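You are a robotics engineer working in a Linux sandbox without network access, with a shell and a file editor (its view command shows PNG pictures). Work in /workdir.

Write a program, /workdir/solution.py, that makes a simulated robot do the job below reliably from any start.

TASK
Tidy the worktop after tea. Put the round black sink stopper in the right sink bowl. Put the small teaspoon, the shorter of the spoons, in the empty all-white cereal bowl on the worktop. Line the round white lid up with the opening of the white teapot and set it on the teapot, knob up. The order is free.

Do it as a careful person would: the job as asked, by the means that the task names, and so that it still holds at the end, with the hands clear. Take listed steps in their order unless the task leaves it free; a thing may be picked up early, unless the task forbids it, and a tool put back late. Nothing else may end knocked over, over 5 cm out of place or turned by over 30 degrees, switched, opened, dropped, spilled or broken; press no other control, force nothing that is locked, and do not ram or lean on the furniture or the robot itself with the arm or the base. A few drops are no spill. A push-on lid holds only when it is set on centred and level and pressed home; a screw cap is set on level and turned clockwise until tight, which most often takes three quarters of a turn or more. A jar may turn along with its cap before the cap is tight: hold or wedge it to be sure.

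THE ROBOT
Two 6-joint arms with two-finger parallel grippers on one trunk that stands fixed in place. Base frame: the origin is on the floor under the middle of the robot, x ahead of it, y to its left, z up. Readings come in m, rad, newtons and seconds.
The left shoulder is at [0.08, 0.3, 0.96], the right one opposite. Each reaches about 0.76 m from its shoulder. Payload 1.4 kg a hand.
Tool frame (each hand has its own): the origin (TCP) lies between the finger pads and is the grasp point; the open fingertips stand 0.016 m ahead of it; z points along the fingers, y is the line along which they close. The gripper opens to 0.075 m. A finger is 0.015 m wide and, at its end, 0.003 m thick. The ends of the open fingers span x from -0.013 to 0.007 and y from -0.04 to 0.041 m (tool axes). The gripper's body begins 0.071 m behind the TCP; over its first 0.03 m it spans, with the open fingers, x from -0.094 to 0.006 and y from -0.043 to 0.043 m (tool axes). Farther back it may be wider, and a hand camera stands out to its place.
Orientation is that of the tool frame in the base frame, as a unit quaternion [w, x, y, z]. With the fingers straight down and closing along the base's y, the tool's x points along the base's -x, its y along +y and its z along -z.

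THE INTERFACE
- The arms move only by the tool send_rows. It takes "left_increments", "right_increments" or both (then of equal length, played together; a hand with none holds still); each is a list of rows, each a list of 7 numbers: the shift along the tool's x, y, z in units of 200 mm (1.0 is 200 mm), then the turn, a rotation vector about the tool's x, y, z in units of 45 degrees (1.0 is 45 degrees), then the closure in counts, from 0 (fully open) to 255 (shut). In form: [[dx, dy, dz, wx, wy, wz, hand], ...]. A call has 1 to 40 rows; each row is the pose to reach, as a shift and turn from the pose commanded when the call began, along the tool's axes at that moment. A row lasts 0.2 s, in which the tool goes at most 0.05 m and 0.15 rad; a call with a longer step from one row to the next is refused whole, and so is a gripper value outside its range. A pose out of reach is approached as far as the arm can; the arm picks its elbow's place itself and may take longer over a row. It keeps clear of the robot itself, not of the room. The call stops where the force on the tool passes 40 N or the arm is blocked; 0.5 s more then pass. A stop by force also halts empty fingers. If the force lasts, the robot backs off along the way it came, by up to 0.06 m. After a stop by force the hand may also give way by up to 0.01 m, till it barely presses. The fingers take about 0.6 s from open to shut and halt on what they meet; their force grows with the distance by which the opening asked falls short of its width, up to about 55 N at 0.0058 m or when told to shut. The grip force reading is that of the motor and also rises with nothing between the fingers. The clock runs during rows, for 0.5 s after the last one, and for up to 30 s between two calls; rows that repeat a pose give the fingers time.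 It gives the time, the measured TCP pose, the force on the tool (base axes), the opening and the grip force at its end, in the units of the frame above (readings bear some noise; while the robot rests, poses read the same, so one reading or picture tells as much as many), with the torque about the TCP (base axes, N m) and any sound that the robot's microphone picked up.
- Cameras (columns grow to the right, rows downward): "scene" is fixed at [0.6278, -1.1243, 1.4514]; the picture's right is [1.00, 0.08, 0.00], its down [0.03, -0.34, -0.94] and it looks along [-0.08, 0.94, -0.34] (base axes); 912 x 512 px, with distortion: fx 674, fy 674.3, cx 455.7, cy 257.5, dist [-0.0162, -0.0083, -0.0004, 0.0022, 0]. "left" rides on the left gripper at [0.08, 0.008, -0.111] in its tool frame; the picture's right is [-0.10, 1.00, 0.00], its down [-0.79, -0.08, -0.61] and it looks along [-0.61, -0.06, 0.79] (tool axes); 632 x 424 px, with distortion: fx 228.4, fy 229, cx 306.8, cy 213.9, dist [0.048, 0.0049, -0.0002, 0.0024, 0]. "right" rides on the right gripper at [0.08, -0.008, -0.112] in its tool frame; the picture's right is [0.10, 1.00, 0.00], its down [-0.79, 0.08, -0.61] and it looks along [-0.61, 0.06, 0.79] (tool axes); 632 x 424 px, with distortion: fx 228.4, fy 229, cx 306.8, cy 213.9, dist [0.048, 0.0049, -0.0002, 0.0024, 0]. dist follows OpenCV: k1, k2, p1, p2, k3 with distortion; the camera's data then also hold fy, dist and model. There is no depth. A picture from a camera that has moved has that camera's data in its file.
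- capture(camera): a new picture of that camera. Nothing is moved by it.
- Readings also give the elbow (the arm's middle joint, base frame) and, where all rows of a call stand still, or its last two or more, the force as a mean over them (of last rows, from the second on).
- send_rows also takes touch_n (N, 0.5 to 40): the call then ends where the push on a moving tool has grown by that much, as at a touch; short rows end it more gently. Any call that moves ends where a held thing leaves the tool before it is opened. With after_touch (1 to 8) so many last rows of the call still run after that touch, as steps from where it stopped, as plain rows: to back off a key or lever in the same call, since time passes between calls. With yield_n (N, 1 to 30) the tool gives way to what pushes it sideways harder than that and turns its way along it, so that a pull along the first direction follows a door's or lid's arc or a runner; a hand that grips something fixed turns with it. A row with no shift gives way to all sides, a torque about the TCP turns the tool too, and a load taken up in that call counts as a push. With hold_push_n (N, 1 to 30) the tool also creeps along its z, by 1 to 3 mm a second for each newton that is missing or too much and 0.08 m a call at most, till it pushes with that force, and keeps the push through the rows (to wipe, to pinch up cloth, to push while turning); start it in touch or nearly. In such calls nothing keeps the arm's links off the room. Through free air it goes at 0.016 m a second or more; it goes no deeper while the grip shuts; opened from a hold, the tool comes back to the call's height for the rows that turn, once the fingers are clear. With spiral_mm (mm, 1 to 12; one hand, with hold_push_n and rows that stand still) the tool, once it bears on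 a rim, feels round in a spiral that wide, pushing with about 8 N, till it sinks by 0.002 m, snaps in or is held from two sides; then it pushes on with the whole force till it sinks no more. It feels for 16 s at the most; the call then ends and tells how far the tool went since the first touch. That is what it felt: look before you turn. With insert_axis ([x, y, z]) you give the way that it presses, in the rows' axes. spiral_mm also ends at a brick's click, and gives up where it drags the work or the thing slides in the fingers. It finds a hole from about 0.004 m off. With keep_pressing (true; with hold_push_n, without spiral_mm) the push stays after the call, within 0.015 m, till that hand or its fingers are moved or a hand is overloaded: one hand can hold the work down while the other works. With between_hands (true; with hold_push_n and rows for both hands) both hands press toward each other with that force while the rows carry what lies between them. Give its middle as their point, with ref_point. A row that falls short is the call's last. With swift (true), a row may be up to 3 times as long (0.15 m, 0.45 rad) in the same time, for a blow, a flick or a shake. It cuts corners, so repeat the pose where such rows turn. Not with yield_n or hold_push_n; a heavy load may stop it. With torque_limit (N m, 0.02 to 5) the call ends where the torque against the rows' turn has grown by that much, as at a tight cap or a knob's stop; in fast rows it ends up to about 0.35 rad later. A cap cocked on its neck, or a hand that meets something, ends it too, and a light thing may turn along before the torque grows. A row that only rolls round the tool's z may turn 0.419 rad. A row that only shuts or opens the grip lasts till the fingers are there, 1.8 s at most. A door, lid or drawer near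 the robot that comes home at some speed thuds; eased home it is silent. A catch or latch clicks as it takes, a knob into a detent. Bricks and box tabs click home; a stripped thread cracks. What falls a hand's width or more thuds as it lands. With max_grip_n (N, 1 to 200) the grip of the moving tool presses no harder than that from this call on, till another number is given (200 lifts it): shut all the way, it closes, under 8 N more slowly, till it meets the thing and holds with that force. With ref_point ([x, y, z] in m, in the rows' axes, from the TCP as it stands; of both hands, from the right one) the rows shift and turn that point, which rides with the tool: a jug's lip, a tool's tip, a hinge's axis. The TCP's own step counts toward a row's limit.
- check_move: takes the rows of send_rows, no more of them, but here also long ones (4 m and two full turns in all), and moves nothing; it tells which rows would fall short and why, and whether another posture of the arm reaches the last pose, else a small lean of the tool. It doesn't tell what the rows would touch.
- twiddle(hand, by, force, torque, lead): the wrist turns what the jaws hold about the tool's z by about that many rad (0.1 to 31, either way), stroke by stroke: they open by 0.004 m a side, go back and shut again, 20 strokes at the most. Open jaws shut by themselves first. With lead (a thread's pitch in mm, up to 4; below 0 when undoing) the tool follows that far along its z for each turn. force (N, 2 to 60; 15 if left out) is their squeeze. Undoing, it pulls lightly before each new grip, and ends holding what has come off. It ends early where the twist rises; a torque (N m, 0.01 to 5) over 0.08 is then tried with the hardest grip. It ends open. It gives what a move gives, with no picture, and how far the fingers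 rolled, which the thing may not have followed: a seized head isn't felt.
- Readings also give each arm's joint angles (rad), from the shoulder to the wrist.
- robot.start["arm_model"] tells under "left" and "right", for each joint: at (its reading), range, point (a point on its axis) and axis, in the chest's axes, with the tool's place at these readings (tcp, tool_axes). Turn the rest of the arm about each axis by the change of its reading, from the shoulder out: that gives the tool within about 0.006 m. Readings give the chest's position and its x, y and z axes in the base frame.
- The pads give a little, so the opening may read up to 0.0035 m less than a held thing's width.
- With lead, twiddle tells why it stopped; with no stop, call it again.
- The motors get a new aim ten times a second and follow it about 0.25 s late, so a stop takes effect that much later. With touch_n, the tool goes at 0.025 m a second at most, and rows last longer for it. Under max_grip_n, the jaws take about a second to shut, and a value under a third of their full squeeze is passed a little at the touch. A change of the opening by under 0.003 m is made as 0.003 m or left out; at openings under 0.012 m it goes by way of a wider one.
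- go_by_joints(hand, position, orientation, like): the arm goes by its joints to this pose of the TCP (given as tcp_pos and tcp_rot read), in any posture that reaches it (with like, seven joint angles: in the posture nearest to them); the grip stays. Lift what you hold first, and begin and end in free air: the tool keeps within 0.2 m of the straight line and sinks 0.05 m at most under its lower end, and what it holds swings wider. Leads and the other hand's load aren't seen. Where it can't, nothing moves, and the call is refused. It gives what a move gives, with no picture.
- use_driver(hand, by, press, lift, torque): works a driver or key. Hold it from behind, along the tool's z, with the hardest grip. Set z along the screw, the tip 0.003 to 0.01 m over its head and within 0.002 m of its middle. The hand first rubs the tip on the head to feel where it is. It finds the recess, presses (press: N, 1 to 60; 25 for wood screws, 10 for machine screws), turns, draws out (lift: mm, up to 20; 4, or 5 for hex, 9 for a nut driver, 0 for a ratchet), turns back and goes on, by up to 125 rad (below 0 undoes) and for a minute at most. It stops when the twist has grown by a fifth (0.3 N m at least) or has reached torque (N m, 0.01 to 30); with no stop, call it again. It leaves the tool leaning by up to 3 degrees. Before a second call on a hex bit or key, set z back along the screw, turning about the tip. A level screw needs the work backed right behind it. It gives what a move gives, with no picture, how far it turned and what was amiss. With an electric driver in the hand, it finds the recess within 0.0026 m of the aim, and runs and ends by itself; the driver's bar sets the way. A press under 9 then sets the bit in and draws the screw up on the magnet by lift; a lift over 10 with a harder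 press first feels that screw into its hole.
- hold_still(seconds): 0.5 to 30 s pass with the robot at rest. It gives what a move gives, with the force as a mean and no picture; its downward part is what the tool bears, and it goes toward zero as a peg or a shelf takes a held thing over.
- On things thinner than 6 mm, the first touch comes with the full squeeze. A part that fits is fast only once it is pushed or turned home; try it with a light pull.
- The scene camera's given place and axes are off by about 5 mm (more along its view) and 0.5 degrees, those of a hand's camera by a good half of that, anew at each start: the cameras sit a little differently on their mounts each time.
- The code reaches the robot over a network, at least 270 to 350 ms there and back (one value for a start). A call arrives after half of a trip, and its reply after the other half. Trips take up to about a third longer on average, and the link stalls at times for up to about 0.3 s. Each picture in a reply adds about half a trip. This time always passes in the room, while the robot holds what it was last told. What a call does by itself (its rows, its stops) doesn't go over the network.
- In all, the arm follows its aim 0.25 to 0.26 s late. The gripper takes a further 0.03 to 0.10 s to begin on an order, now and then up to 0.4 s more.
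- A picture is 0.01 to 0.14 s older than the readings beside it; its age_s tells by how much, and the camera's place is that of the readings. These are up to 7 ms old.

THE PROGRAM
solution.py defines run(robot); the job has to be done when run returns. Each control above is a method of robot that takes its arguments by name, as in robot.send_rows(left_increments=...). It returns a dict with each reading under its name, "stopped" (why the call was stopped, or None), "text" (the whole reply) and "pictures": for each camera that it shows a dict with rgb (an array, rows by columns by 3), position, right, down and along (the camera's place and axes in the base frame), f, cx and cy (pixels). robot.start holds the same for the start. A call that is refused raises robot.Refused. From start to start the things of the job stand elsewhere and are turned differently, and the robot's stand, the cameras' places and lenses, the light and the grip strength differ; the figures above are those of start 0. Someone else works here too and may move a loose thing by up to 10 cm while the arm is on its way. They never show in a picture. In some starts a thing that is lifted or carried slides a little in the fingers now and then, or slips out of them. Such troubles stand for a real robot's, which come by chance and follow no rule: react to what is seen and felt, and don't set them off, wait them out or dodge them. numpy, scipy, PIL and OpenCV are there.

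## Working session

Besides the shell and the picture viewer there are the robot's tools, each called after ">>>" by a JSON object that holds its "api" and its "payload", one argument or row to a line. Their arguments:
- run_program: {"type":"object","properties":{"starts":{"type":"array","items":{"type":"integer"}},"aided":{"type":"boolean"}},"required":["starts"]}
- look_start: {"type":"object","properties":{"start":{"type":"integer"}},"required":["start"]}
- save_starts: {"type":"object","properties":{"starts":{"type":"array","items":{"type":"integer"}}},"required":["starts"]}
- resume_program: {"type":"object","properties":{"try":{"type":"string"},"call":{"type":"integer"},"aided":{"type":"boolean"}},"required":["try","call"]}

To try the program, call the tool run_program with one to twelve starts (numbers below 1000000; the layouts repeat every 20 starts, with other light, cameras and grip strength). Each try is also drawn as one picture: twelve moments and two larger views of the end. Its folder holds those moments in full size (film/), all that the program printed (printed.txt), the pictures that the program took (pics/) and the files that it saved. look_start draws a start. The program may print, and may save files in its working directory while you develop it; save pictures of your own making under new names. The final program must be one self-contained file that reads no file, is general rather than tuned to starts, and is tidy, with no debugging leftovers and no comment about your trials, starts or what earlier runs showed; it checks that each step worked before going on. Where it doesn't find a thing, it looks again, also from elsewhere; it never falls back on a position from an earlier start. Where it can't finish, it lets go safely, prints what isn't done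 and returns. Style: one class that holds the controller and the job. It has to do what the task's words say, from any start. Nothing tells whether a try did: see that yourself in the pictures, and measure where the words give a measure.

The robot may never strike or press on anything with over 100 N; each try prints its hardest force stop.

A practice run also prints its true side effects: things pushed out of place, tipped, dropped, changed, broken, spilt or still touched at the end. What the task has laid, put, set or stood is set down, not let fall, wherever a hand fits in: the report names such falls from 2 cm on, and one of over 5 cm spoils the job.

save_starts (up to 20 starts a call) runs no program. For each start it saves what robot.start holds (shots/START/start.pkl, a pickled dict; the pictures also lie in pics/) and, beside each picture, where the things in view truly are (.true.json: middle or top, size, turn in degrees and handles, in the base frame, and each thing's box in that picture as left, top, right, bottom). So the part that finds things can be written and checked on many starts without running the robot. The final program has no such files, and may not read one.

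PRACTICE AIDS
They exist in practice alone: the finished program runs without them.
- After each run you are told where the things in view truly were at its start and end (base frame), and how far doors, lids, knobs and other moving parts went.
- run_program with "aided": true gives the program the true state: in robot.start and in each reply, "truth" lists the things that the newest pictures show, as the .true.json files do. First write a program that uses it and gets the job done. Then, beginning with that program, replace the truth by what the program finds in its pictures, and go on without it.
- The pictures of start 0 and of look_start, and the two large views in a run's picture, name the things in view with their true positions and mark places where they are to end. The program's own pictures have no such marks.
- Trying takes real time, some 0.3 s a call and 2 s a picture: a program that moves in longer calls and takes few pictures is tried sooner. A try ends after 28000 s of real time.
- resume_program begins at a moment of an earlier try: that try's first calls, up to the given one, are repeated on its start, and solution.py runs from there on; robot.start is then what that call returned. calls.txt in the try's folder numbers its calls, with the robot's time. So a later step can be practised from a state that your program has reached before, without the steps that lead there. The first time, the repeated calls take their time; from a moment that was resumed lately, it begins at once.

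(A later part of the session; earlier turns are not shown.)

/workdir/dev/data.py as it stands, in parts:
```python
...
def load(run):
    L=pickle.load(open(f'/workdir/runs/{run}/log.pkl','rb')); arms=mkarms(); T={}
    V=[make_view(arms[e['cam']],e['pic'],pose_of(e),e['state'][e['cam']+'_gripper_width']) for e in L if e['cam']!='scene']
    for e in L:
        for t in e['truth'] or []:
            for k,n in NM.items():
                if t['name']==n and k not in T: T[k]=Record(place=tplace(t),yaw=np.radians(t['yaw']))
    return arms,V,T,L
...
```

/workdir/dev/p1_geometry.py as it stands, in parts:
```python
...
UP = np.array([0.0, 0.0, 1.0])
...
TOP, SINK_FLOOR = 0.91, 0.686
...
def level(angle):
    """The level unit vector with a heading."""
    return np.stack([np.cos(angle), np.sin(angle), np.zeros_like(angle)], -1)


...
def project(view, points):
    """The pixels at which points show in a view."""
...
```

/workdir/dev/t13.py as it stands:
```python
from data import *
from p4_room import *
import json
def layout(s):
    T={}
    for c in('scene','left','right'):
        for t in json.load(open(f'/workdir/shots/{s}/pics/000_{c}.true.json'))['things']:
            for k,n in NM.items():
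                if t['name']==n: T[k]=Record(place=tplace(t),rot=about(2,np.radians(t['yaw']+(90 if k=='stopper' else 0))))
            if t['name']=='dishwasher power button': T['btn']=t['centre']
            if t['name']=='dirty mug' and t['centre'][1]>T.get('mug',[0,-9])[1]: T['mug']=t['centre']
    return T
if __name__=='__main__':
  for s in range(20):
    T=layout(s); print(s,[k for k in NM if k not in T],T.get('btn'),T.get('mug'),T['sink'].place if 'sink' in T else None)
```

View /workdir/runs/028_start3030/film.png

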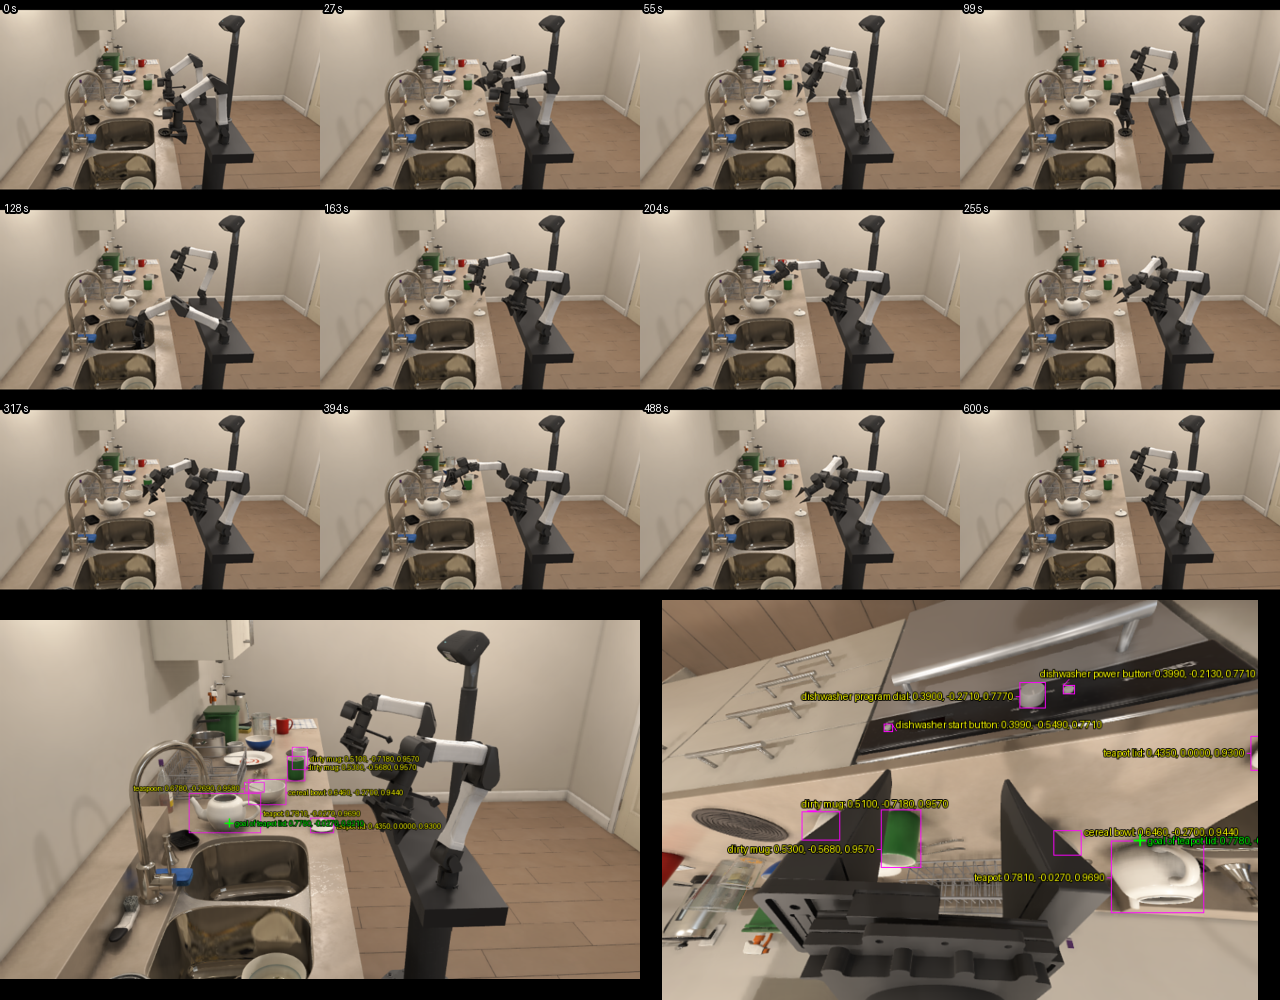

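```bash
cd /workdir; ls runs/028_start3030; cd dev; time python t43.py bowl teapot stopper lid spoon
```

```text
calls.txt
film
film.png
pics
printed.txt
solution.py
bowl ..d...dd ........ .d.....d ........ ........ ........ ..dd.... ........ ........ ........ ........ ........ ........ ........ ........ ........ ........ ........ ........ .XX.X...
teapot ........ ........ ........ ........ ........ ........ ........ ........ ........ ........ ........ ........ ........ ........ ........ ........ ........ ........ ........ ........
stopper ........ ........ ........ ........ ........ ........ ........ ........ ........ ........ ........ ........ ........ ........ ........ ........ ........ ........ ........ ........
lid ..n..... ....n.n. .n.nnn.. ....n... .nn.n... ........ ..n....n ........ .n...n.. ......n. nn.n..n. .n.....n ........ ........ ..n..n.n nn..n..n ..n..nn. ..n..... ........ .......n
spoon ....d..d ........ ........ ........ ........ ........ ........ ........ X....... ........ ........ ........ ........ .d...... ........ ........ d.d..... ........ ........ ........
real	4m13.888s
user	6m22.024s
sys	0m9.932s
```

```bash
cd /workdir/dev; cat p4_room.py; sed -n 1,110p p1_geometry.py
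```

```text
from p3_marks import *

# Room to move, grasps, and berths: the poses in which things are set down

# Things as rings round upright axes: distance along the thing, height, radius of the ring and of its tube.
BODIES = {
    "stopper": np.array([[0, .009, .036, .008], [0, .008, .02, .008], [0, .008, 0, .008]]),
    "lid": np.array([[0, .008, .035, .008], [0, .011, .02, .011], [0, .012, 0, .012], [0, .032, 0, .009]]),
    "bowl": np.array([[0, height + .002, .98 * radius, .003] for radius, height in [(0, 0), (.013, 0), *PROFILES["bowl"][:-1]]]),
    "teapot": np.array([[0, .058, .022, .05], [0, .092, .034, .028]] + [[side * reach, height, 0, size] for side in (-1, 1)
                       for reach, height, size in ((.085, .045, .025), (.105, .075, .022), (.122, .103, .014))]),
    "spoon": np.array([[a, height, 0, width + .002] for a, width, height in SPOON[::2]])}
# Where the fingers take each thing: how far along it, the height of the lowest fingertip corner, how far from the
# TCP, the opening to come with, and the widths that show a good hold. Then the tool's attitudes to try, as heading,
# tilt and lean in degrees, the best tilt, and how much it costs to be askew, off that tilt and leaning.
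GRIPS = {
    "stopper": Record(ahead=0, height=.003, depth=.016, opening=.024, widths=(.0007, .006), tilt=10, costs=(4, .5, 4),
                      attitudes=grid([-15, 0, 15, 165, 180, 195], np.arange(-15, 36, 10), [-12, 0, 12])),
    "spoon": Record(ahead=-.003, height=-.001, depth=.008, opening=.03, widths=(.0007, .008), tilt=15, costs=(3, .5, 40),
                    attitudes=grid([-24, -12, 0, 12, 24, 156, 168, 180, 192, 204], np.arange(-25, 66, 10), [-20, -10, -5, 0, 5, 10, 20])),
    "lid": Record(ahead=0, height=.026, depth=.006, opening=.05, widths=(.014, .022), tilt=82, costs=(0, 12, 0),
                  attitudes=grid(np.arange(0, 360, 10), [10, 25, 40, 55, 66, 74, 78, 82, 86, 90, 94], [0]))}
LID_SEAT = 0.11


def rings(name, place, rot):
    """A thing's rings as middle, radius and tube radius."""
    body = BODIES[name]
    return np.c_[place + (body[:, :2] @ rot.T[::2]), body[:, 2:]]


def balls_of(name, place, rot):
    """A thing as balls: centre and radius."""
    around = np.vstack([circle(radius, height, 10 if radius else 1) + [ahead, 0, 0] for ahead, height, radius, _ in BODIES[name]])
    return np.c_[place + around @ rot.T, np.repeat(BODIES[name][:, 3], np.where(BODIES[name][:, 2] > 0, 10, 1))]


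def hull(arm, joints, opening, load=None):
    """Balls that wrap the arm and what it holds: their centres for each set of joint angles, and their radii."""
    ends, rots = link_frames(arm, joints)
    rows = [(link, np.linspace(first, last, count)) for link, first, last, count in ARM_HULL]
    rows += [(link, (np.linspace(first, last, count) + [0, opening / 2, 0, 0]) * [1, side, 1, 1])
             for link, first, last, count in FINGER_HULL for side in (-1, 1)]
    rows += [(4, balls_of(load.name, load.place, load.rot))] if load else []
    centres = [ends[link][..., None, :] + balls[:, :3] @ np.swapaxes(rots[link], -1, -2) for link, balls in rows]
    return np.concatenate(centres, -2), np.concatenate([balls[:, 3] for _, balls in rows])


def box_distance(points, low, high):
    beyond = np.maximum(low - points, points - high)
    return np.linalg.norm(np.maximum(beyond, 0), axis=-1) + np.minimum(beyond.max(-1), 0)


def sink_distance(points, sink):
    """How far points lie outside the sink's rounded opening, seen from above."""
    return box_distance((points - sink)[..., :2], [-.086, -.085], [.09, .073]) - 0.1


def room_distance(points, sink):
    """How far points are from the worktop, the sink's sloping walls and its floor, and the fixtures."""
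    height = points[..., 2]
    inside = -sink_distance(points, sink) - 0.24 * np.maximum(TOP - height, 0)
    points = points - sink * [1, 1, 0]
    basin = np.minimum(np.hypot(inside, np.maximum(height - TOP, 0)), height - SINK_FLOOR)
    distance = np.where(inside > 0, basin, box_distance(points, [FRONT_EDGE, -2, 0], [1, 2, TOP]))
    return np.min([distance] + [box_distance(points, low, high) for low, high in FIXTURES], 0)


def ring_distance(points, obstacles):
    """How far points are from the nearest of some rings."""
    distance = np.ones(points.shape[:-1])
    for x, y, z, radius, tube in obstacles:
        distance = np.minimum(distance, np.hypot(np.hypot(points[..., 0] - x, points[..., 1] - y) - radius, points[..., 2] - z) - tube)
    return distance


def grasps(name, thing):
    """Tool poses that take a thing, and how awkward each is."""
    grip = GRIPS[name]
    heading, tilt, lean = np.radians(grip.attitudes).T
    rot = attitude(heading, tilt, lean)
    pos = np.array([grip.ahead, 0, 0]) - grip.depth * rot[..., 2]
    pos[:, 2] = grip.height - (rot[:, 2] @ grid([-.006, .006], [-.008, .008], [.016]).T).min(-1)
    faults = np.c_[np.sin(heading), tilt - np.radians(grip.tilt), lean]
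    return Record(pos=thing.place + pos @ thing.rot.T, rot=thing.rot @ rot, cost=faults ** 2 @ grip.costs)


def held(name, thing, pos, rot):
    """A thing's pose in the frame of a tool that takes it. The pads bring it to their middle, and square a flat grip up."""
    load = Record(name=name, place=(thing.place - pos) @ rot * [1, 0, 1], rot=rot.T @ thing.rot)
    if name != "lid":
        length = unit(load.rot[:, 0] * [1, 0, 1])
        width = np.array([0, np.sign(load.rot[1, 1]), 0])
        load.rot = np.c_[length, width, np.cross(length, width)]
    return load


def flat(thing):
    """The pose in which a thing comes to lie on the worktop below its present one."""
    return Record(place=np.r_[thing.place[:2], TOP], rot=about(2, np.arctan2(thing.rot[1, 0], thing.rot[0, 0])))


def sink_berths(sink):
    """Poses for the stopper on the flat floor of the sink, and the heights above them that the way down passes."""
    x, y, turn, tilt, lean = grid([-.085, -.07, -.055], [-.04, 0, .04], np.arange(0, 6.2, np.pi / 12), [0, -.13, -.26], [-.13, 0, .13]).T
    lift = 0.034 * np.hypot(tilt, lean)
    return Record(place=sink * [1, 1, 0] + np.c_[x, y, SINK_FLOOR + lift], rot=about(1, tilt) @ about(0, lean) @ about(2, turn),
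                  cost=2 * np.hypot(tilt, lean) + 2 * abs(y) + 4 * abs(x + .085), heights=[0, .04], least_tilt=0.0)


def bowl_berths(bowl):
    """Poses for the spoon with its head down in the bowl and its handle on the rim."""
    turn, slope, roll = grid(np.arange(0, 6.2, np.pi / 12), np.radians([20, 27, 33, 40]), np.radians([-30, -15, 0, 15, 30])).T
    rot = about(2, turn) @ about(1, slope) @ about(0, roll)
    rim = bowl - 0.072 * level(turn) + 0.072 * UP
    return Record(place=rim + rot[..., 0] * (0.138 * np.cos(slope) - 0.066)[:, None], rot=rot,
                  cost=4 * (slope - np.radians(33)) ** 2 + roll ** 2, heights=[0, .03, .07], least_tilt=0.0)


def level_berths(place, least_tilt=0.0):
    """Poses for a round thing that is to stand level at a place."""
    turn = np.radians(np.arange(0, 360, 4))
    return Record(place=np.tile(place, (len(turn), 1)), rot=about(2, turn), cost=0 * turn, heights=[0, .016, .032], least_tilt=least_tilt)


def teapot_berths(teapot):
    """Poses for the lid in the teapot's opening. The hand has to lie nearly flat for its camera to see under the lid."""
    return level_berths(teapot + LID_SEAT * UP, least_tilt=np.radians(76))
"""Tidy the worktop after tea: stopper into the right sink bowl, teaspoon into the cereal bowl, lid onto the teapot.

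Things are found in the hand cameras by their known shapes. The same sightings calibrate the arms' joint
offsets. Every grasp is chosen by searching for poses that are in reach and clear of the room.
Units are metres and radians; places are in the base frame unless they are said to be in the tool frame.
"""
from types import SimpleNamespace as Record

import cv2
import numpy as np
from scipy.optimize import least_squares
from scipy.sparse.csgraph import dijkstra
from scipy.spatial.transform import Rotation

UP = np.array([0.0, 0.0, 1.0])
OPEN = 0.075

# The arm: turret, upper arm, forearm, wrist and tool, each in its own frame; and the joint ranges that are used.
LINKS = np.array([[.02, 0, 0], [0, 0, .264], [-.06, 0, .245], [0, 0, .074], [.044, 0, .1664]])
LOWEST = np.array([-1.5, -0.9, 0.55, -1.48, 0.15, -2.0])
HIGHEST = np.array([1.5, 1.9, 2.8, 1.48, 2.99, 2.0])
# Rows of balls that wrap the arm: link, first centre and radius, last centre and radius, number of balls.
ARM_HULL = [(1, [0, 0, 0, .05], [0, 0, -.2, .04], 5), (2, [0, 0, 0, .034], [0, 0, -.24, .034], 9),
            (3, [0, 0, -.04, .034], [-.06, 0, 0, .036], 3), (4, [-.044, 0, -.11, .032], [-.044, 0, -.17, .032], 3),
            (4, [-.01, -.028, -.087, .019], [-.01, .028, -.087, .019], 3),
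            (4, [-.078, -.028, -.087, .019], [-.078, .028, -.087, .019], 3),
            (4, [.01, 0, -.119, .01], [.06, 0, -.119, .01], 4), (4, [.086, -.008, -.119, .016], [.086, .008, -.119, .016], 2)]
FINGER_HULL = [(4, [.001, .002, .01, .005], [-.006, .016, -.06, .015], 6), (4, [-.012, .002, 0, .006], [-.082, .012, -.06, .014], 6)]
# The box round the robot's trunk, which the balls from the wrist on keep clear of.
TRUNK, WRIST_BALL = np.array([[-1, -1, 0], [.13, 1, 1.02]]), ARM_HULL[0][-1] + ARM_HULL[1][-1]
# A finger's outline as its camera sees it, and the corners that hide the view, in the tool frame with y from the pad.
FINGER_OUTLINE = np.array([[-.044, .0015, -.03], [-.019, .0002, 0], [-.006, .0003, .016], [.0052, .0003, .016],
                           [.0052, .003, .016], [.006, .0045, .005], [.006, .0061, -.006], [.006, .0105, -.02], [.006, .0192, -.04]])
FINGER_ROOT = np.array([[.006, 0, -.07], [.006, .026, -.052], [.006, .02, -.07], [-.095, 0, -.055], [-.095, .02, -.06]])
PALM = np.array([[x, y, z] for x in (-.095, .009) for y in (-.046, .046) for z in (-.066, -.11)])
# Joint angles of the right arm for the first look round and for waiting; the left arm mirrors them.
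SURVEY = np.array([[.3, -.3, 1.45, 1.35, 1.57, 0], [-.15, .4, 1.15, 1.35, .66, 1.7],
                   [.45, .25, 1.1, 1.25, 1.57, 0], [.85, .35, 1.25, 1.3, 2.45, -1.65]])
PARKED = np.array([-.35, -.35, 1.75, 1.35, 1.57, 0])

# The kitchen: heights, and places measured from the middle of the right sink bowl. The fixtures are boxes round
# the other dishes, the drying rack, the back of the worktop and the tap.
TOP, SINK_FLOOR = 0.91, 0.686
FRONT_EDGE = -0.295
FIXTURES = np.array([[[-.2, -1.5, 0], [.5, -.745, 1.02]], [[.1, -1.5, 0], [.6, -.5, 1.04]],
                     [[.18, -1.5, 0], [.6, 1, .95]], [[.22, -1.5, 0], [.6, 1, 1.3]], [[.03, .09, 1.1], [.3, .25, 1.35]]])

# Turned things as (radius, height) profiles.
PROFILES = {
    "stopper": np.array([[.034, 0], [.0435, .0135], [.0437, .0162], [.043, .017]]),
    "lid": np.array([[.036, 0], [.0425, .0085], [.0427, .0105], [.0422, .0112], [.0343, .0154], [.0255, .0195], [.0117, .0228]]),
    "bowl": np.array([[.026, 0], [.04, .0112], [.0542, .021], [.0662, .0378], [.0716, .0534], [.0747, .0659], [.0745, .068]]),
    "teapot": np.array([[.0426, .0005], [.0504, .0088], [.0599, .0255], [.0673, .041], [.0708, .0606], [.0682, .0775],
                        [.0635, .0943], [.0579, .1055], [.0478, .1112], [.0435, .1164], [.0413, .1188]])}


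def unit(vectors):
    return vectors / (np.linalg.norm(vectors, axis=-1, keepdims=True) + 1e-12)


def level(angle):
    """The level unit vector with a heading."""
    return np.stack([np.cos(angle), np.sin(angle), np.zeros_like(angle)], -1)


def grid(*axes):
    """Every combination of the given values, one to a row."""
    return np.stack(np.meshgrid(*axes, indexing="ij"), -1).reshape(-1, len(axes))


def about(axis, angle):
    """Rotation matrices about the x, y or z axis (0, 1, 2)."""
    i, j = (axis + 1) % 3, (axis + 2) % 3
    out = np.zeros(np.shape(angle) + (3, 3))
    out[..., axis, axis] = 1
    out[..., i, i] = out[..., j, j] = np.cos(angle)
    out[..., j, i], out[..., i, j] = np.sin(angle), -np.sin(angle)
    return out


def attitude(heading, tilt, lean=0.0):
    """The tool pointing down, tilted up toward the heading and leant sideways."""
    return about(2, heading) @ about(0, lean) @ about(1, np.pi - tilt)


def mirrored(arm, joints):
    """Joint angles of the right arm, as they are for the given one."""
    return joints if arm.name == "right" else joints * [-1, 1, 1, 1, -1, -1] + [0, 0, 0, 0, np.pi, 0]


def link_frames(arm, joints):
    """Far end and orientation of each link."""
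    q = np.moveaxis(joints, -1, 0)
    turret = about(2, q[0])
    rots = [turret] + [turret @ about(1, pitch) for pitch in np.cumsum(q[1:4], 0)]
    rots.append(rots[-1] @ about(0, q[4] - np.pi / 2) @ about(2, q[5]))
    return arm.base + np.cumsum([rot @ link for rot, link in zip(rots, LINKS)], 0), rots


def tool_pose(arm, joints):
    ends, rots = link_frames(arm, joints)
    return ends[-1], rots[-1]


def solve_joints(arm, pos, rot):
    """Joint angles for tool poses, elbow up. Out of reach, the elbow comes out straight and so under its range."""
    hub = pos - rot @ LINKS[4] - arm.base
    swivel = np.arctan2(hub[..., 1], hub[..., 0])
    local = about(2, -swivel) @ rot
    pitch = np.arctan2(local[..., 0, 2], local[..., 2, 2]) % (2 * np.pi)
```

```bash
cd /workdir/dev; ls ../shots/0 ../shots/0/pics; python - <<'E'
import json,cv2,numpy as np,glob
ims=[]
for s in range(20):
    f=glob.glob(f'/workdir/shots/{s}/pics/*scene.png')[0]; j=json.load(open(f[:-3]+'json')); T=json.load(open(f[:-3]+'true.json'))
    L=T if isinstance(T,list) else T.get('things',T)
    t=[x for x in L if x['name']=='teapot']
    if s==0: print(t, j.keys())
    if not t: continue
    print(s, j['f'], np.round(j['position'],2), t[0].get('middle'), t[0].get('turn', t[0].get('turned')))
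E
```

```text
../shots/0:
pics
start.pkl

../shots/0/pics:
000_left.json
000_left.png
000_left.true.json
000_right.json
000_right.png
000_right.true.json
000_scene.json
000_scene.png
000_scene.true.json
[{'name': 'teapot', 'centre': [0.696, -0.01, 0.969], 'size': [0.253, 0.14, 0.119], 'yaw': 0.0, 'tilt': 0, 'foot_top_z': [0.91, 1.029], 'handles': [[0.817, -0.01, 0.978]], 'box': [469, 257, 612, 318]}] dict_keys(['position', 'right', 'down', 'along', 'f', 'cx', 'cy', 'fy', 'dist', 'model', 'age_s'])
0 674.0 [ 0.63 -1.12  1.45] None None
1 545.3 [0.47 0.88 1.21] None None
2 601.3 [ 0.49 -0.88  1.29] None None
3 674.0 [ 0.66 -1.32  1.27] None None
4 674.0 [0.92 1.15 1.47] None None
5 575.9 [0.63 0.96 1.34] None None
6 541.7 [0.68 0.85 1.34] None None
7 475.0 [0.81 0.85 1.33] None None
8 545.7 [0.63 0.9  1.32] None None
9 542.0 [0.49 0.83 1.26] None None
10 509.8 [0.82 0.83 1.27] None None
11 674.0 [0.51 0.96 1.2 ] None None
12 457.9 [0.69 0.88 1.4 ] None None
13 674.0 [0.84 1.17 1.49] None None
14 531.8 [0.73 0.89 1.29] None None
15 552.8 [0.59 0.88 1.23] None None
16 674.0 [0.44 0.94 1.16] None None
17 593.4 [0.44 0.88 1.24] None None
18 472.1 [0.76 0.75 1.36] None None
19 543.4 [0.86 0.93 1.3 ] None None
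```

```bash
cd /workdir/dev; cat > t54.py <<'E'
from t14 import *
import json,glob
ims=[]
for s in (11,16,15,17):
    f=glob.glob(f'/workdir/shots/{s}/pics/*scene.png')[0]; j=json.load(open(f[:-3]+'json')); L=json.load(open(f[:-3]+'true.json'))
    L=L if isinstance(L,list) else L['things']
    t=[x for x in L if x['name']=='teapot'][0]; d=level(np.radians(t['yaw'])); c=np.array(t['centre'][:2]+[TOP])+.004*d
    v=Record(pos=np.array(j['position']),axes=np.array([j['right'],j['down'],j['along']]),dist=j['dist'],fx=j['f'],fy=j['fy'],cx=j['cx'],cy=j['cy'])
    a,z=np.meshgrid(np.arange(-.15,.15,.0005),np.arange(.14,-.02,-.0005))
    px=project(v,(c+a[...,None]*d+z[...,None]*UP).reshape(-1,3)).reshape(*a.shape,2).astype(np.float32)
    im=cv2.remap(cv2.imread(f),px[...,0],px[...,1],cv2.INTER_CUBIC)
    for x in np.arange(-.14,.15,.02): cv2.line(im,(int((x+.15)/.0005),0),(int((x+.15)/.0005),320),(255,0,0) if abs(x)>1e-6 else (0,0,255),1)
    for h in np.arange(0,.14,.02): cv2.line(im,(0,int((.14-h)/.0005)),(600,int((.14-h)/.0005)),(255,0,0),1)
    ims.append(im); print(s,t)
cv2.imwrite('m.png',np.vstack([np.hstack(ims[:2]),np.hstack(ims[2:])]))
E
python t54.py
```

```text
11 {'name': 'teapot', 'centre': [0.696, -0.06, 0.969], 'size': [0.253, 0.14, 0.119], 'yaw': 0.0, 'tilt': 0, 'foot_top_z': [0.91, 1.029], 'handles': [[0.817, -0.06, 0.978]], 'box': [268, 264, 431, 351]}
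16 {'name': 'teapot', 'centre': [0.644, -0.01, 0.969], 'size': [0.253, 0.14, 0.119], 'yaw': 175.0, 'tilt': 0, 'foot_top_z': [0.91, 1.029], 'handles': [[0.523, 0.001, 0.978]], 'box': [209, 288, 386, 383]}
15 {'name': 'teapot', 'centre': [0.708, -0.083, 0.969], 'size': [0.253, 0.14, 0.119], 'yaw': 179.0, 'tilt': 0, 'foot_top_z': [0.91, 1.029], 'handles': [[0.587, -0.082, 0.978]], 'box': [273, 224, 418, 300]}
17 {'name': 'teapot', 'centre': [0.696, -0.044, 0.969], 'size': [0.253, 0.14, 0.119], 'yaw': 158.0, 'tilt': 0, 'foot_top_z': [0.91, 1.029], 'handles': [[0.584, 0.001, 0.978]], 'box': [328, 225, 454, 311]}
```

View /workdir/dev/m.png

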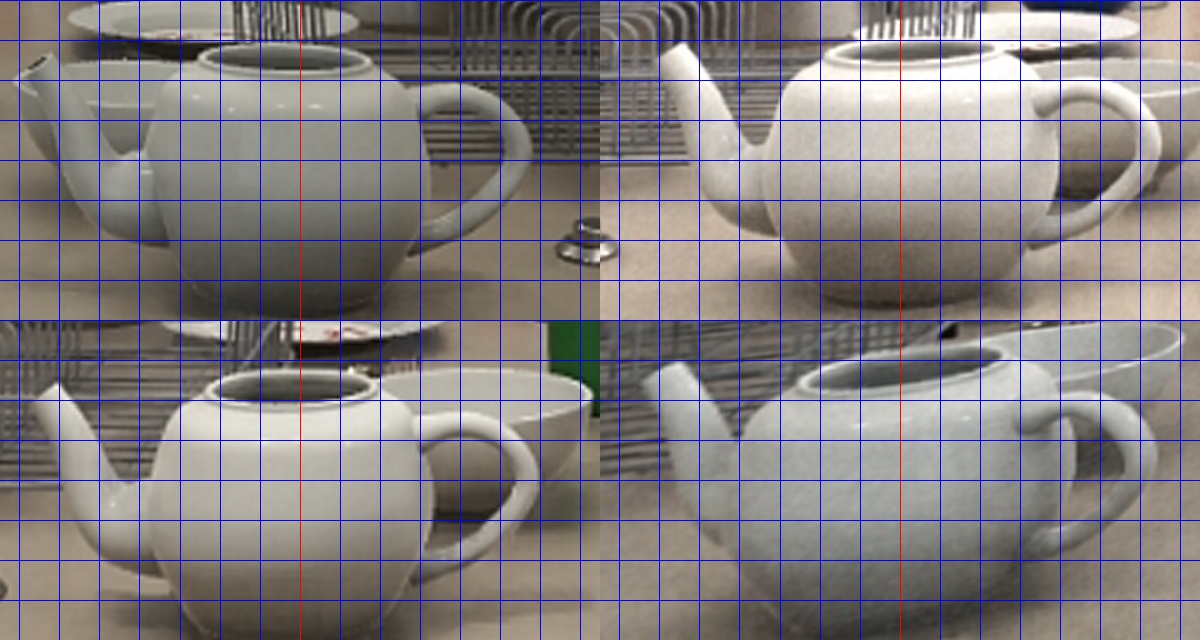

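```bash
cd /workdir/dev; cat p3_marks.py; cat t35.py | head -50; cat devtail.py
```

```text
from p2_vision import *

# Finding the teaspoon, and how things are turned

# The teaspoon from its handle's end to its head's tip: distance from its middle, half width, height.
# The head begins at the row NECK.
SPOON = np.array([[-.066, .003, .002], [-.055, .003, .002], [-.043, .003, .003], [-.03, .002, .004], [-.018, .002, .007],
                  [-.006, .002, .01], [.006, .002, .012], [.018, .002, .012],
                  [.03, .007, .01], [.039, .011, .009], [.048, .012, .009], [.057, .01, .009], [.065, .005, .009]])
NECK = 8
YAWS = np.radians(np.arange(0, 360, 6))


def busyness(view):
    """From 0 on the smooth worktop to 1 on edges and glints."""
    shade = np.log(view.grey + 0.1)
    slope = cv2.GaussianBlur(np.hypot(cv2.Sobel(shade, -1, 1, 0), cv2.Sobel(shade, -1, 0, 1)), (0, 0), 0.8) ** 2
    return slope / (slope + 9 * np.median(slope) + 0.04)


def spoon_match(views, masks, places, rots):
    """At each pose, how much busier the pictures are on the spoon than on the even worktop beside it and beyond its ends."""
    def by_section(values):
        return values.reshape(len(places), len(SPOON), -1)

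    inner = np.stack([SPOON * [1, side, 1] for side in (-1, 0, 1)], 1).reshape(-1, 3)
    outer = np.stack([(SPOON + [0, .012, 0]) * [1, side, 1] for side in (-1, 1)], 1).reshape(-1, 3)
    ends = np.array([[-.082, 0, .002], [-.09, 0, .002], [.082, 0, .009], [.09, 0, .009]])
    points = places[:, None] + np.vstack([inner, outer, ends]) @ rots.transpose(0, 2, 1)
    flanks = slice(len(inner), len(inner) + len(outer))
    total, weight = 0, 0.5
    for view, mask in zip(views, masks):
        busy, grey, seen = np.moveaxis(sample(np.dstack([busyness(view), view.grey, mask]), project(view, points)), -1, 0)
        sides = by_section(grey[:, flanks]) + 0.05
        busy[:, flanks] += 2 * np.clip(0.7 - sides / sides.max(-1, keepdims=True), 0, 0.5).reshape(len(places), -1)
        seen = seen * (0.4 / np.linalg.norm(places - view.pos, axis=1, keepdims=True)) ** 3
        total, weight = total + busy * seen, weight + seen
    on, beside, beyond = np.split((total + 0.15) / weight, [flanks.start, flanks.stop], 1)
    ridge = by_section(on).mean(-1) - by_section(beside).mean(-1)
    handle, head = ridge[:, :NECK].mean(-1), ridge[:, NECK:].mean(-1)
    return (handle + head + np.minimum(handle, head)) / 3 - 0.2 * beyond.mean(-1)


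def detect_spoon(views, masks, places):
    """The teaspoon's best pose on the worktop, from candidate places about 8 mm apart."""
    def match(poses):
        return spoon_match(views, masks, np.c_[poses[:, :2], np.full(len(poses), TOP)], about(2, poses[:, 2]))

    middles = places + 0.009 * UP
    busy = np.max([sample(cv2.dilate(busyness(view), np.ones((5, 5))) * mask, project(view, middles))
                   for view, mask in zip(views, masks)], 0)
    places = places[np.argsort(-busy)[:1200]]
    poses = np.c_[np.repeat(places[:, :2], len(YAWS) // 2, 0), np.tile(YAWS[::2], len(places))]
    scores = np.concatenate([match(part) for part in np.array_split(poses, len(poses) // 4000 + 1)])
    poses = poses[np.argsort(-scores)[:40]]
    for size in (1, 1, 0.5, 0.5, 0.25, 0.25):
        trials = poses[:, None] + size * grid(*[[-1, 0, 1]] * 3) * [0.004, 0.004, 0.08]
        scores = match(trials.reshape(-1, 3)).reshape(len(poses), -1)
        poses = trials[np.arange(len(poses)), scores.argmax(1)]
    x, y, yaw = poses[scores.max(1).argmax()]
    return Record(place=np.array([x, y, TOP]), rot=about(2, yaw), quality=scores.max())


def filled(view, bowl):
    """Whether a picture shows something lying on the bowl's smooth floor."""
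    disc = bowl + np.vstack([circle(radius, .008, int(2500 * radius)) for radius in np.arange(.003, .018, .002)])
    at_rim = disc + (view.pos - disc) * 0.06 / (view.pos[2] - disc[:, 2:])
    pixels = project(view, disc[np.linalg.norm((at_rim - bowl)[:, :2], axis=1) < 0.066])
    return len(pixels) > len(disc) / 2 and sample(busyness(view) * open_part(view), pixels).mean() > 0.22


def direction(name, fits):
    """How a thing is turned, give or take half a turn: by the stopper's fin, or by the teapot's spout and handle."""
    rots, scores = about(2, YAWS / 2).transpose(0, 2, 1)[:, None], 0
    for fit in fits if name in ("stopper", "teapot") else []:
        view, place = fit.view, true_place(fit)
        if name == "stopper":
            fin = grid(np.arange(-.019, .0191, .002), np.arange(-.002, .0021, .001), [.0155])
            patch = fin[:, None] + np.outer([0, -1, 1], [0, .0022, 0])
            shade = np.log(sample(view.grey, project(view, place + patch @ rots)) + 0.05).reshape(len(rots), -1, 5, 3)
            steps = shade[..., :1] - shade[..., 1:]
            score = np.tanh(np.maximum(steps.min(-1), -steps.max(-1)).clip(0) / 0.2).mean(1).max(1)
        else:
            line = np.array([[.085, 0, .05], [.1, 0, .07], [.11, 0, .085], [.12, 0, .1], [.095, 0, .09], [.115, 0, .065]])
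            patch = np.vstack([line, line * [-1, 1, 1]])[:, None] + np.outer([0, -1, 1], [0, .028, 0])
            white = sample(view.white, project(view, place + patch @ rots))
            score = np.tanh((white[..., :1] - white[..., 1:]).min(-1) / 0.2).mean(1)
        scores = scores + score * unit(view.pos - place)[2] ** 3 / np.linalg.norm(view.pos - place) ** 2
    return about(2, YAWS[np.argmax(scores)] / 2)
from vw import *
def job(run,i):
    e,v,T=ent(full(run),i); J=Tidier.__new__(Tidier); J.things=dict(e['things']); J.sink=e['sink']; J.released=e['placed']; return J,e,v,T
if __name__=='__main__':
  ims=[]
  for i in (14,15,24,25):
    J,e,v,T=job('20.9',i); b=J.things['bowl']; m=J.sight(v,'bowl',b.place)
    pl=around(b.place,.02,.005); sc=contrast('bowl',v,m,.005,pl)[0].mean(-1)
    f=refine('bowl',v,m,pl[sc.argmax()]); print(i,sc.max(),f.quality,f.seen,f.place-b.place,contrast('bowl',v,m,.004,f.place)[0].round(1))
    ims.append(draw(v,[f],1)); ims.append(cv2.cvtColor(np.clip(v.white*100,0,255).astype(np.uint8)[::-1,::-1],cv2.COLOR_GRAY2BGR))
  sheet([cv2.resize(i,None,fx=.66,fy=.66,interpolation=cv2.INTER_AREA) for i in ims[:6]],2)
import pickle, time, traceback, copy, sys
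np.set_printoptions(suppress=True, precision=3, linewidth=200)
NM={'stopper':'sink stopper','lid':'teapot lid','bowl':'cereal bowl','teapot':'teapot','spoon':'teaspoon','sink':'right sink bowl'}
TR=[]
def tr(*a): TR.append(' '.join(map(str,a)))
def callers(): return '/'.join(f.name for f in traceback.extract_stack() if f.name in vars(Tidier) and f.name not in('run','picture','attempt'))
class Spy:
    def __init__(s,r): s.r=r; s.start=r.start; s.Refused=r.Refused; s.n=0; s.pic=None; s.truth={}; s.calls=[]; s.last=None
    def __getattr__(s,k):
        def f(**a):
            o=getattr(s.r,k)(**a); s.n+=1
            if k=='capture': s.pic=o['pictures'][a['camera']]; s.last=o.get('truth')
            for t in (o.get('truth') or []) if k=='capture' else []:
                if 'centre' in t and t['name'] in NM.values():
                    old=s.truth.get(t['name']); s.truth[t['name']]=t
                    if old and np.linalg.norm(np.subtract(old['centre'],t['centre']))>.004 and not any(a.load and NM[a.load.name]==t['name'] for a in s.J.arms): tr(f'   [{s.n}] TRUTH',t['name'],old['centre'],'->',t['centre'],t['yaw'],t['tilt'])
            s.calls.append((k,callers(),{x:y for x,y in o.items() if x not in('pictures','text','arm_model','truth')}))
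            if o.get('stopped') or any('reach' in x for x in o): tr(f'   [{s.n}] STOP',callers(),o['stopped'],[(x,o[x]) for x in o if 'reach' in x])
            for x in o:
                if 'sound' in x or 'hear' in x: tr(f'   [{s.n}] SOUND',callers(),x,o[x])
            return o
        return f
def mm(v): return str((np.array(v)*1e3).round(1).tolist()).replace(' ','')
class Dev(Tidier):
    log=[]
    def say(s,*a): tr(f'[{s.robot.n}]',*a)
    def picture(s,arm):
        v=super().picture(arm)
        s.log.append(dict(cam=arm.name,pic=s.robot.pic,tag=callers(),n=s.robot.n,truth=s.robot.last,state={k:x for k,x in s.reading.items() if k not in('pictures','text','truth','arm_model')},
            offsets=arm.offsets.copy(),mount=arm.mount.copy(),things=copy.deepcopy(s.things),placed=copy.deepcopy(s.released),load=arm.load and Record(name=arm.load.name,place=arm.load.place.copy(),rot=arm.load.rot.copy()),sink=s.sink))
        return v
    def err(s,n):
        t=s.robot.truth.get(NM[n]); e=s.things[n]
        if not t: return f'{n} {e.place}'
        p=np.r_[t['centre'][:2],t['centre'][2]-t['size'][2]/2]+(.0044*level(np.radians(t['yaw'])) if n=='teapot' else 0)
        y=np.degrees(np.arctan2(e.rot[1,0],e.rot[0,0]))-t['yaw']-90*(n=='stopper'); m=360 if n=='spoon' else 180
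        return f'{n} e{((e.place-p)*1e3).round().astype(int).tolist()}'.replace(', ',',')+(f' yaw{(y+m/2)%m-m/2:.0f}' if n in('spoon','stopper','teapot') else '')
    def survey(s):
        super().survey(); s.say('survey',len(s.log),s.sink[:2],' | '.join(map(s.err,s.things)))
    def look(s,arm,w):
        old=dict(s.things); r=super().look(arm,w)
        for n in s.things:
            if n!=w and s.things[n] is not old[n]: s.say('OTHER',s.err(n),f'q{s.things[n].quality:.2f}')
        s.say('look',f'#{len(s.log)-1}',arm.name[0],*((s.err(w),f'q{getattr(s.things[w],"quality",0):.2f} d{np.linalg.norm(s.things[w].place-arm.view.pos):.2f}') if r else (w,'MISSED'))); return r
    def lower(s,arm,pos,rot):
        n=s.robot.n; r=super().lower(arm,pos,rot); s.say('lower',s.robot.n-n,mm(s.pose(arm)[0]-pos),'push',((tool_pose(arm,arm.aim+arm.offsets)[0]-s.pose(arm)[0])*1e3).round().astype(int),'F',np.round(s.reading[arm.name+'_contact_force']).astype(int)); return r
    def grip(s,arm,o):
        super().grip(arm,o)
        if o==0: s.say('grip',s.width(arm))
    def measure_lid(s,arm,view):
        a=arm.load.place; f=super().measure_lid(arm,view); s.say('lid in hand',f'#{len(s.log)-1}',*((mm(arm.load.place-a),f'pitch{np.degrees(np.arctan2(arm.load.rot[2,2],-arm.load.rot[0,2])):.0f} roll{np.degrees(arm.load.rot[1,2]):.0f}') if f else ('MISSED',))); return f
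    def locate(s,n,views):
        super().locate(n,views)
        if len(s.log)>8: s.say('locate',s.err(n) if n in s.things else n+' NONE')
    def attempt(s,*step):
        import io,contextlib
        b=io.StringIO()
        with contextlib.redirect_stdout(b): r=super().attempt(*step)
        if b.getvalue(): s.say('FAIL',b.getvalue().strip()); print(b.getvalue().strip())
        return r
_pin=pinpoint
def pinpoint(name,view,mask,place,*a,**k):
    f=_pin(name,view,mask,place,*a,**k)
    if name in('rim','seam') or (name=='dish' and place[2]<.8): tr('     ',name,*((f'q{f.quality:.2f}',mm(f.place-place),f'tilt{np.degrees(np.arccos(f.rot[2,2])):.1f}') if f else ('MISSED',)))
    return f
_fill=filled
def filled(v,b):
    r=_fill(v,b); tr('      filled',r,f's{unit(v.pos-b)[2]:.2f}'); return r
def run(robot):
    J=Dev(Spy(robot)); J.robot.J=J; t0=time.process_time()
    try: J.run()
    except Exception: traceback.print_exc(file=sys.stdout)
    J.say('end',J.reading['clock'],'cpu',round(time.process_time()-t0),'pics',len(J.log)); pickle.dump(J.log,open('log.pkl','wb')); pickle.dump(J.robot.calls,open('calls.pkl','wb')); open('trace.txt','w').write('\n'.join(TR)+'\n')
```

```bash
cd /workdir/dev; grep -h "survey" ../runs/02[0-5]_*/trace.txt | grep -o "teapot e[^|]*" | tr '\n' ';' | cut -c1-1500; echo; cat vw.py; cat t24.py | head -40; grep -h "TRUTH" ../runs/0{15,17,19,20,21,22,23,24,25}_*/trace.txt 2>/dev/null | grep -E "bowl|teapot \[" | head -30
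```

```text
teapot e[5,-1,1] yaw-3 ;teapot e[-11,1,1] yaw3 ;teapot e[-3,-4,1] yaw1 ;teapot e[-8,-3,1] yaw6 ;teapot e[-3,0,1] yaw2 ;teapot e[9,-7,1] yaw6 ;teapot e[-4,3,1] yaw0 ;teapot e[7,1,1] yaw5 ;teapot e[8,-5,1] yaw6 ;teapot e[10,-3,1] yaw6 ;teapot e[-11,-2,1] yaw6 ;teapot e[6,3,1] yaw-3 ;teapot e[5,-2,1] yaw0 ;teapot e[-10,3,1] yaw-2 ;teapot e[3,-2,1] yaw2 ;teapot e[-1,1,1] yaw1 ;teapot e[-3,0,1] yaw0 ;teapot e[-2,-1,1] yaw2 ;teapot e[5,-1,1] yaw-6 ;teapot e[-10,1,1] yaw0 ;teapot e[0,3,1] yaw0 ;teapot e[-2,0,1] yaw-1 ;teapot e[-9,-2,1] yaw9 ;teapot e[-5,4,1] yaw0 ;teapot e[10,-8,1] yaw-3 ;teapot e[-6,-1,1] yaw3 ;teapot e[-2,3,1] yaw-9 ;teapot e[6,0,1] yaw5 ;teapot e[-2,-5,1] yaw-2 ;teapot e[-8,-3,1] yaw6 ;teapot e[-12,-2,1] yaw3 ;teapot e[6,4,1] yaw0 ;teapot e[6,-2,1] yaw0 ;teapot e[-10,3,1] yaw-2 ;

# python vw.py cols scale run:idx[:name[:w:h]] ...   draws the program's estimate (or refit) of name
from data import *
from p5_job import *
import functools
@functools.cache
def LL(run): return pickle.load(open(f'/workdir/runs/{run}/log.pkl','rb'))
def ent(run,i):
    e,v,T=entry(run,i,LL(run)); return e,v,T
def full(r): a,b=r.split('.'); return f'{int(a):03d}_start{b}'
def raw(e,sc): return cv2.resize(e['pic']['rgb'][...,::-1],None,fx=sc,fy=sc,interpolation=cv2.INTER_CUBIC if sc>1 else cv2.INTER_AREA)[::-1,::-1].copy()
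if __name__=='__main__':
    cols,sc=int(sys.argv[1]),float(sys.argv[2]); ims=[]
    for a in sys.argv[3:]:
        a=a.split(':'); e,v,T=ent(full(a[0]),int(a[1])); im=raw(e,sc)
        if len(a)>2:
            n=a[2]; w,h=(int(a[3]),int(a[4])) if len(a)>3 else (200,160)
            if n=='tcp': p=v.tcp
            elif n in e['things']:
                p=e['things'][n].place
                if n in PROFILES:
                    f=detect(n,v,open_part(v),around(p,.02,.005),.005)
                    if f: im=draw(v,[f],sc,False); print(a,f'q{f.quality:.2f} seen{f.seen:.2f}',f.place-p,f.rot[:,2])
                    p=p+UP*PROFILES[n][:,1].mean()
            else: p=np.array(T[n]['centre'])
            im=crop(im,v,p,w,h,sc)
        cv2.putText(im,':'.join(a[:2]),(4,14),0,.45,(0,0,255),1); ims.append(im)
    sheet(ims,cols)
# local + global detection of every standing thing in every logged picture
from vw import *
import t14
from multiprocessing import Pool
def cases(run):
    L=LL(run); base=L[8]['things']; T0={}
    for e in L[:8]:
        for t in e['truth'] or []:
            for k,n in NM.items():
                if t['name']==n and k!='sink': T0[k]=tplace(t)
    now=dict(T0)
    for i in range(8,len(L)):
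        e,v,T=ent(run,i)
        for k,t in T.items():
            if k!='sink': now[k]=tplace(t)
        things={k:Record(place=base[k].place+now[k]-T0[k],rot=base[k].rot) for k in base if k in T0 and abs(now[k][2]-TOP)<.002 and not(e['load'] and e['load'].name==k)}
        J=Tidier(t14.Fake()); J.sink=e['sink']; J.things=things
        yield i,e,v,J
def work(run):
    out=[]
    for i,e,v,J in cases(run):
        for n,th in J.things.items():
            if n=='spoon': vis=sample(J.sight(v,n,th.place),project(v,balls_of(n,th.place,th.rot)[:,:3])).mean()
            else: vis=sample(J.sight(v,n,th.place),project(v,solid(n,th.place))).mean()
            d=np.linalg.norm(th.place-v.pos); t0=time.time()
            a=J.spot(n,v,J.sight(v,n,th.place),around(th.place,.02,.005),.005) if vis>.3 else None
            b=J.spot(n,v,J.sight(v,n,None),J.worktop(n),.007)
            f=lambda r:(r.quality,np.linalg.norm(r.place-th.place),np.linalg.norm(r.place-v.pos)) if r else (0,np.nan,np.nan)
            out.append((run,i,n,d,vis,*f(a),*f(b),time.time()-t0))
    return out
if __name__=='__main__':
    runs=[full(r) for r in sys.argv[1:]]
    with Pool(2) as p: R=sum(p.map(work,runs,1),[])
    pickle.dump(R,open('t24.pkl','wb'))
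   [118] TRUTH cereal bowl [0.571, -0.219, 0.944] -> [0.553, -0.142, 0.944] 8.0 0
   [158] TRUTH cereal bowl [0.553, -0.142, 0.944] -> [0.56, -0.129, 0.944] 12.0 0
```

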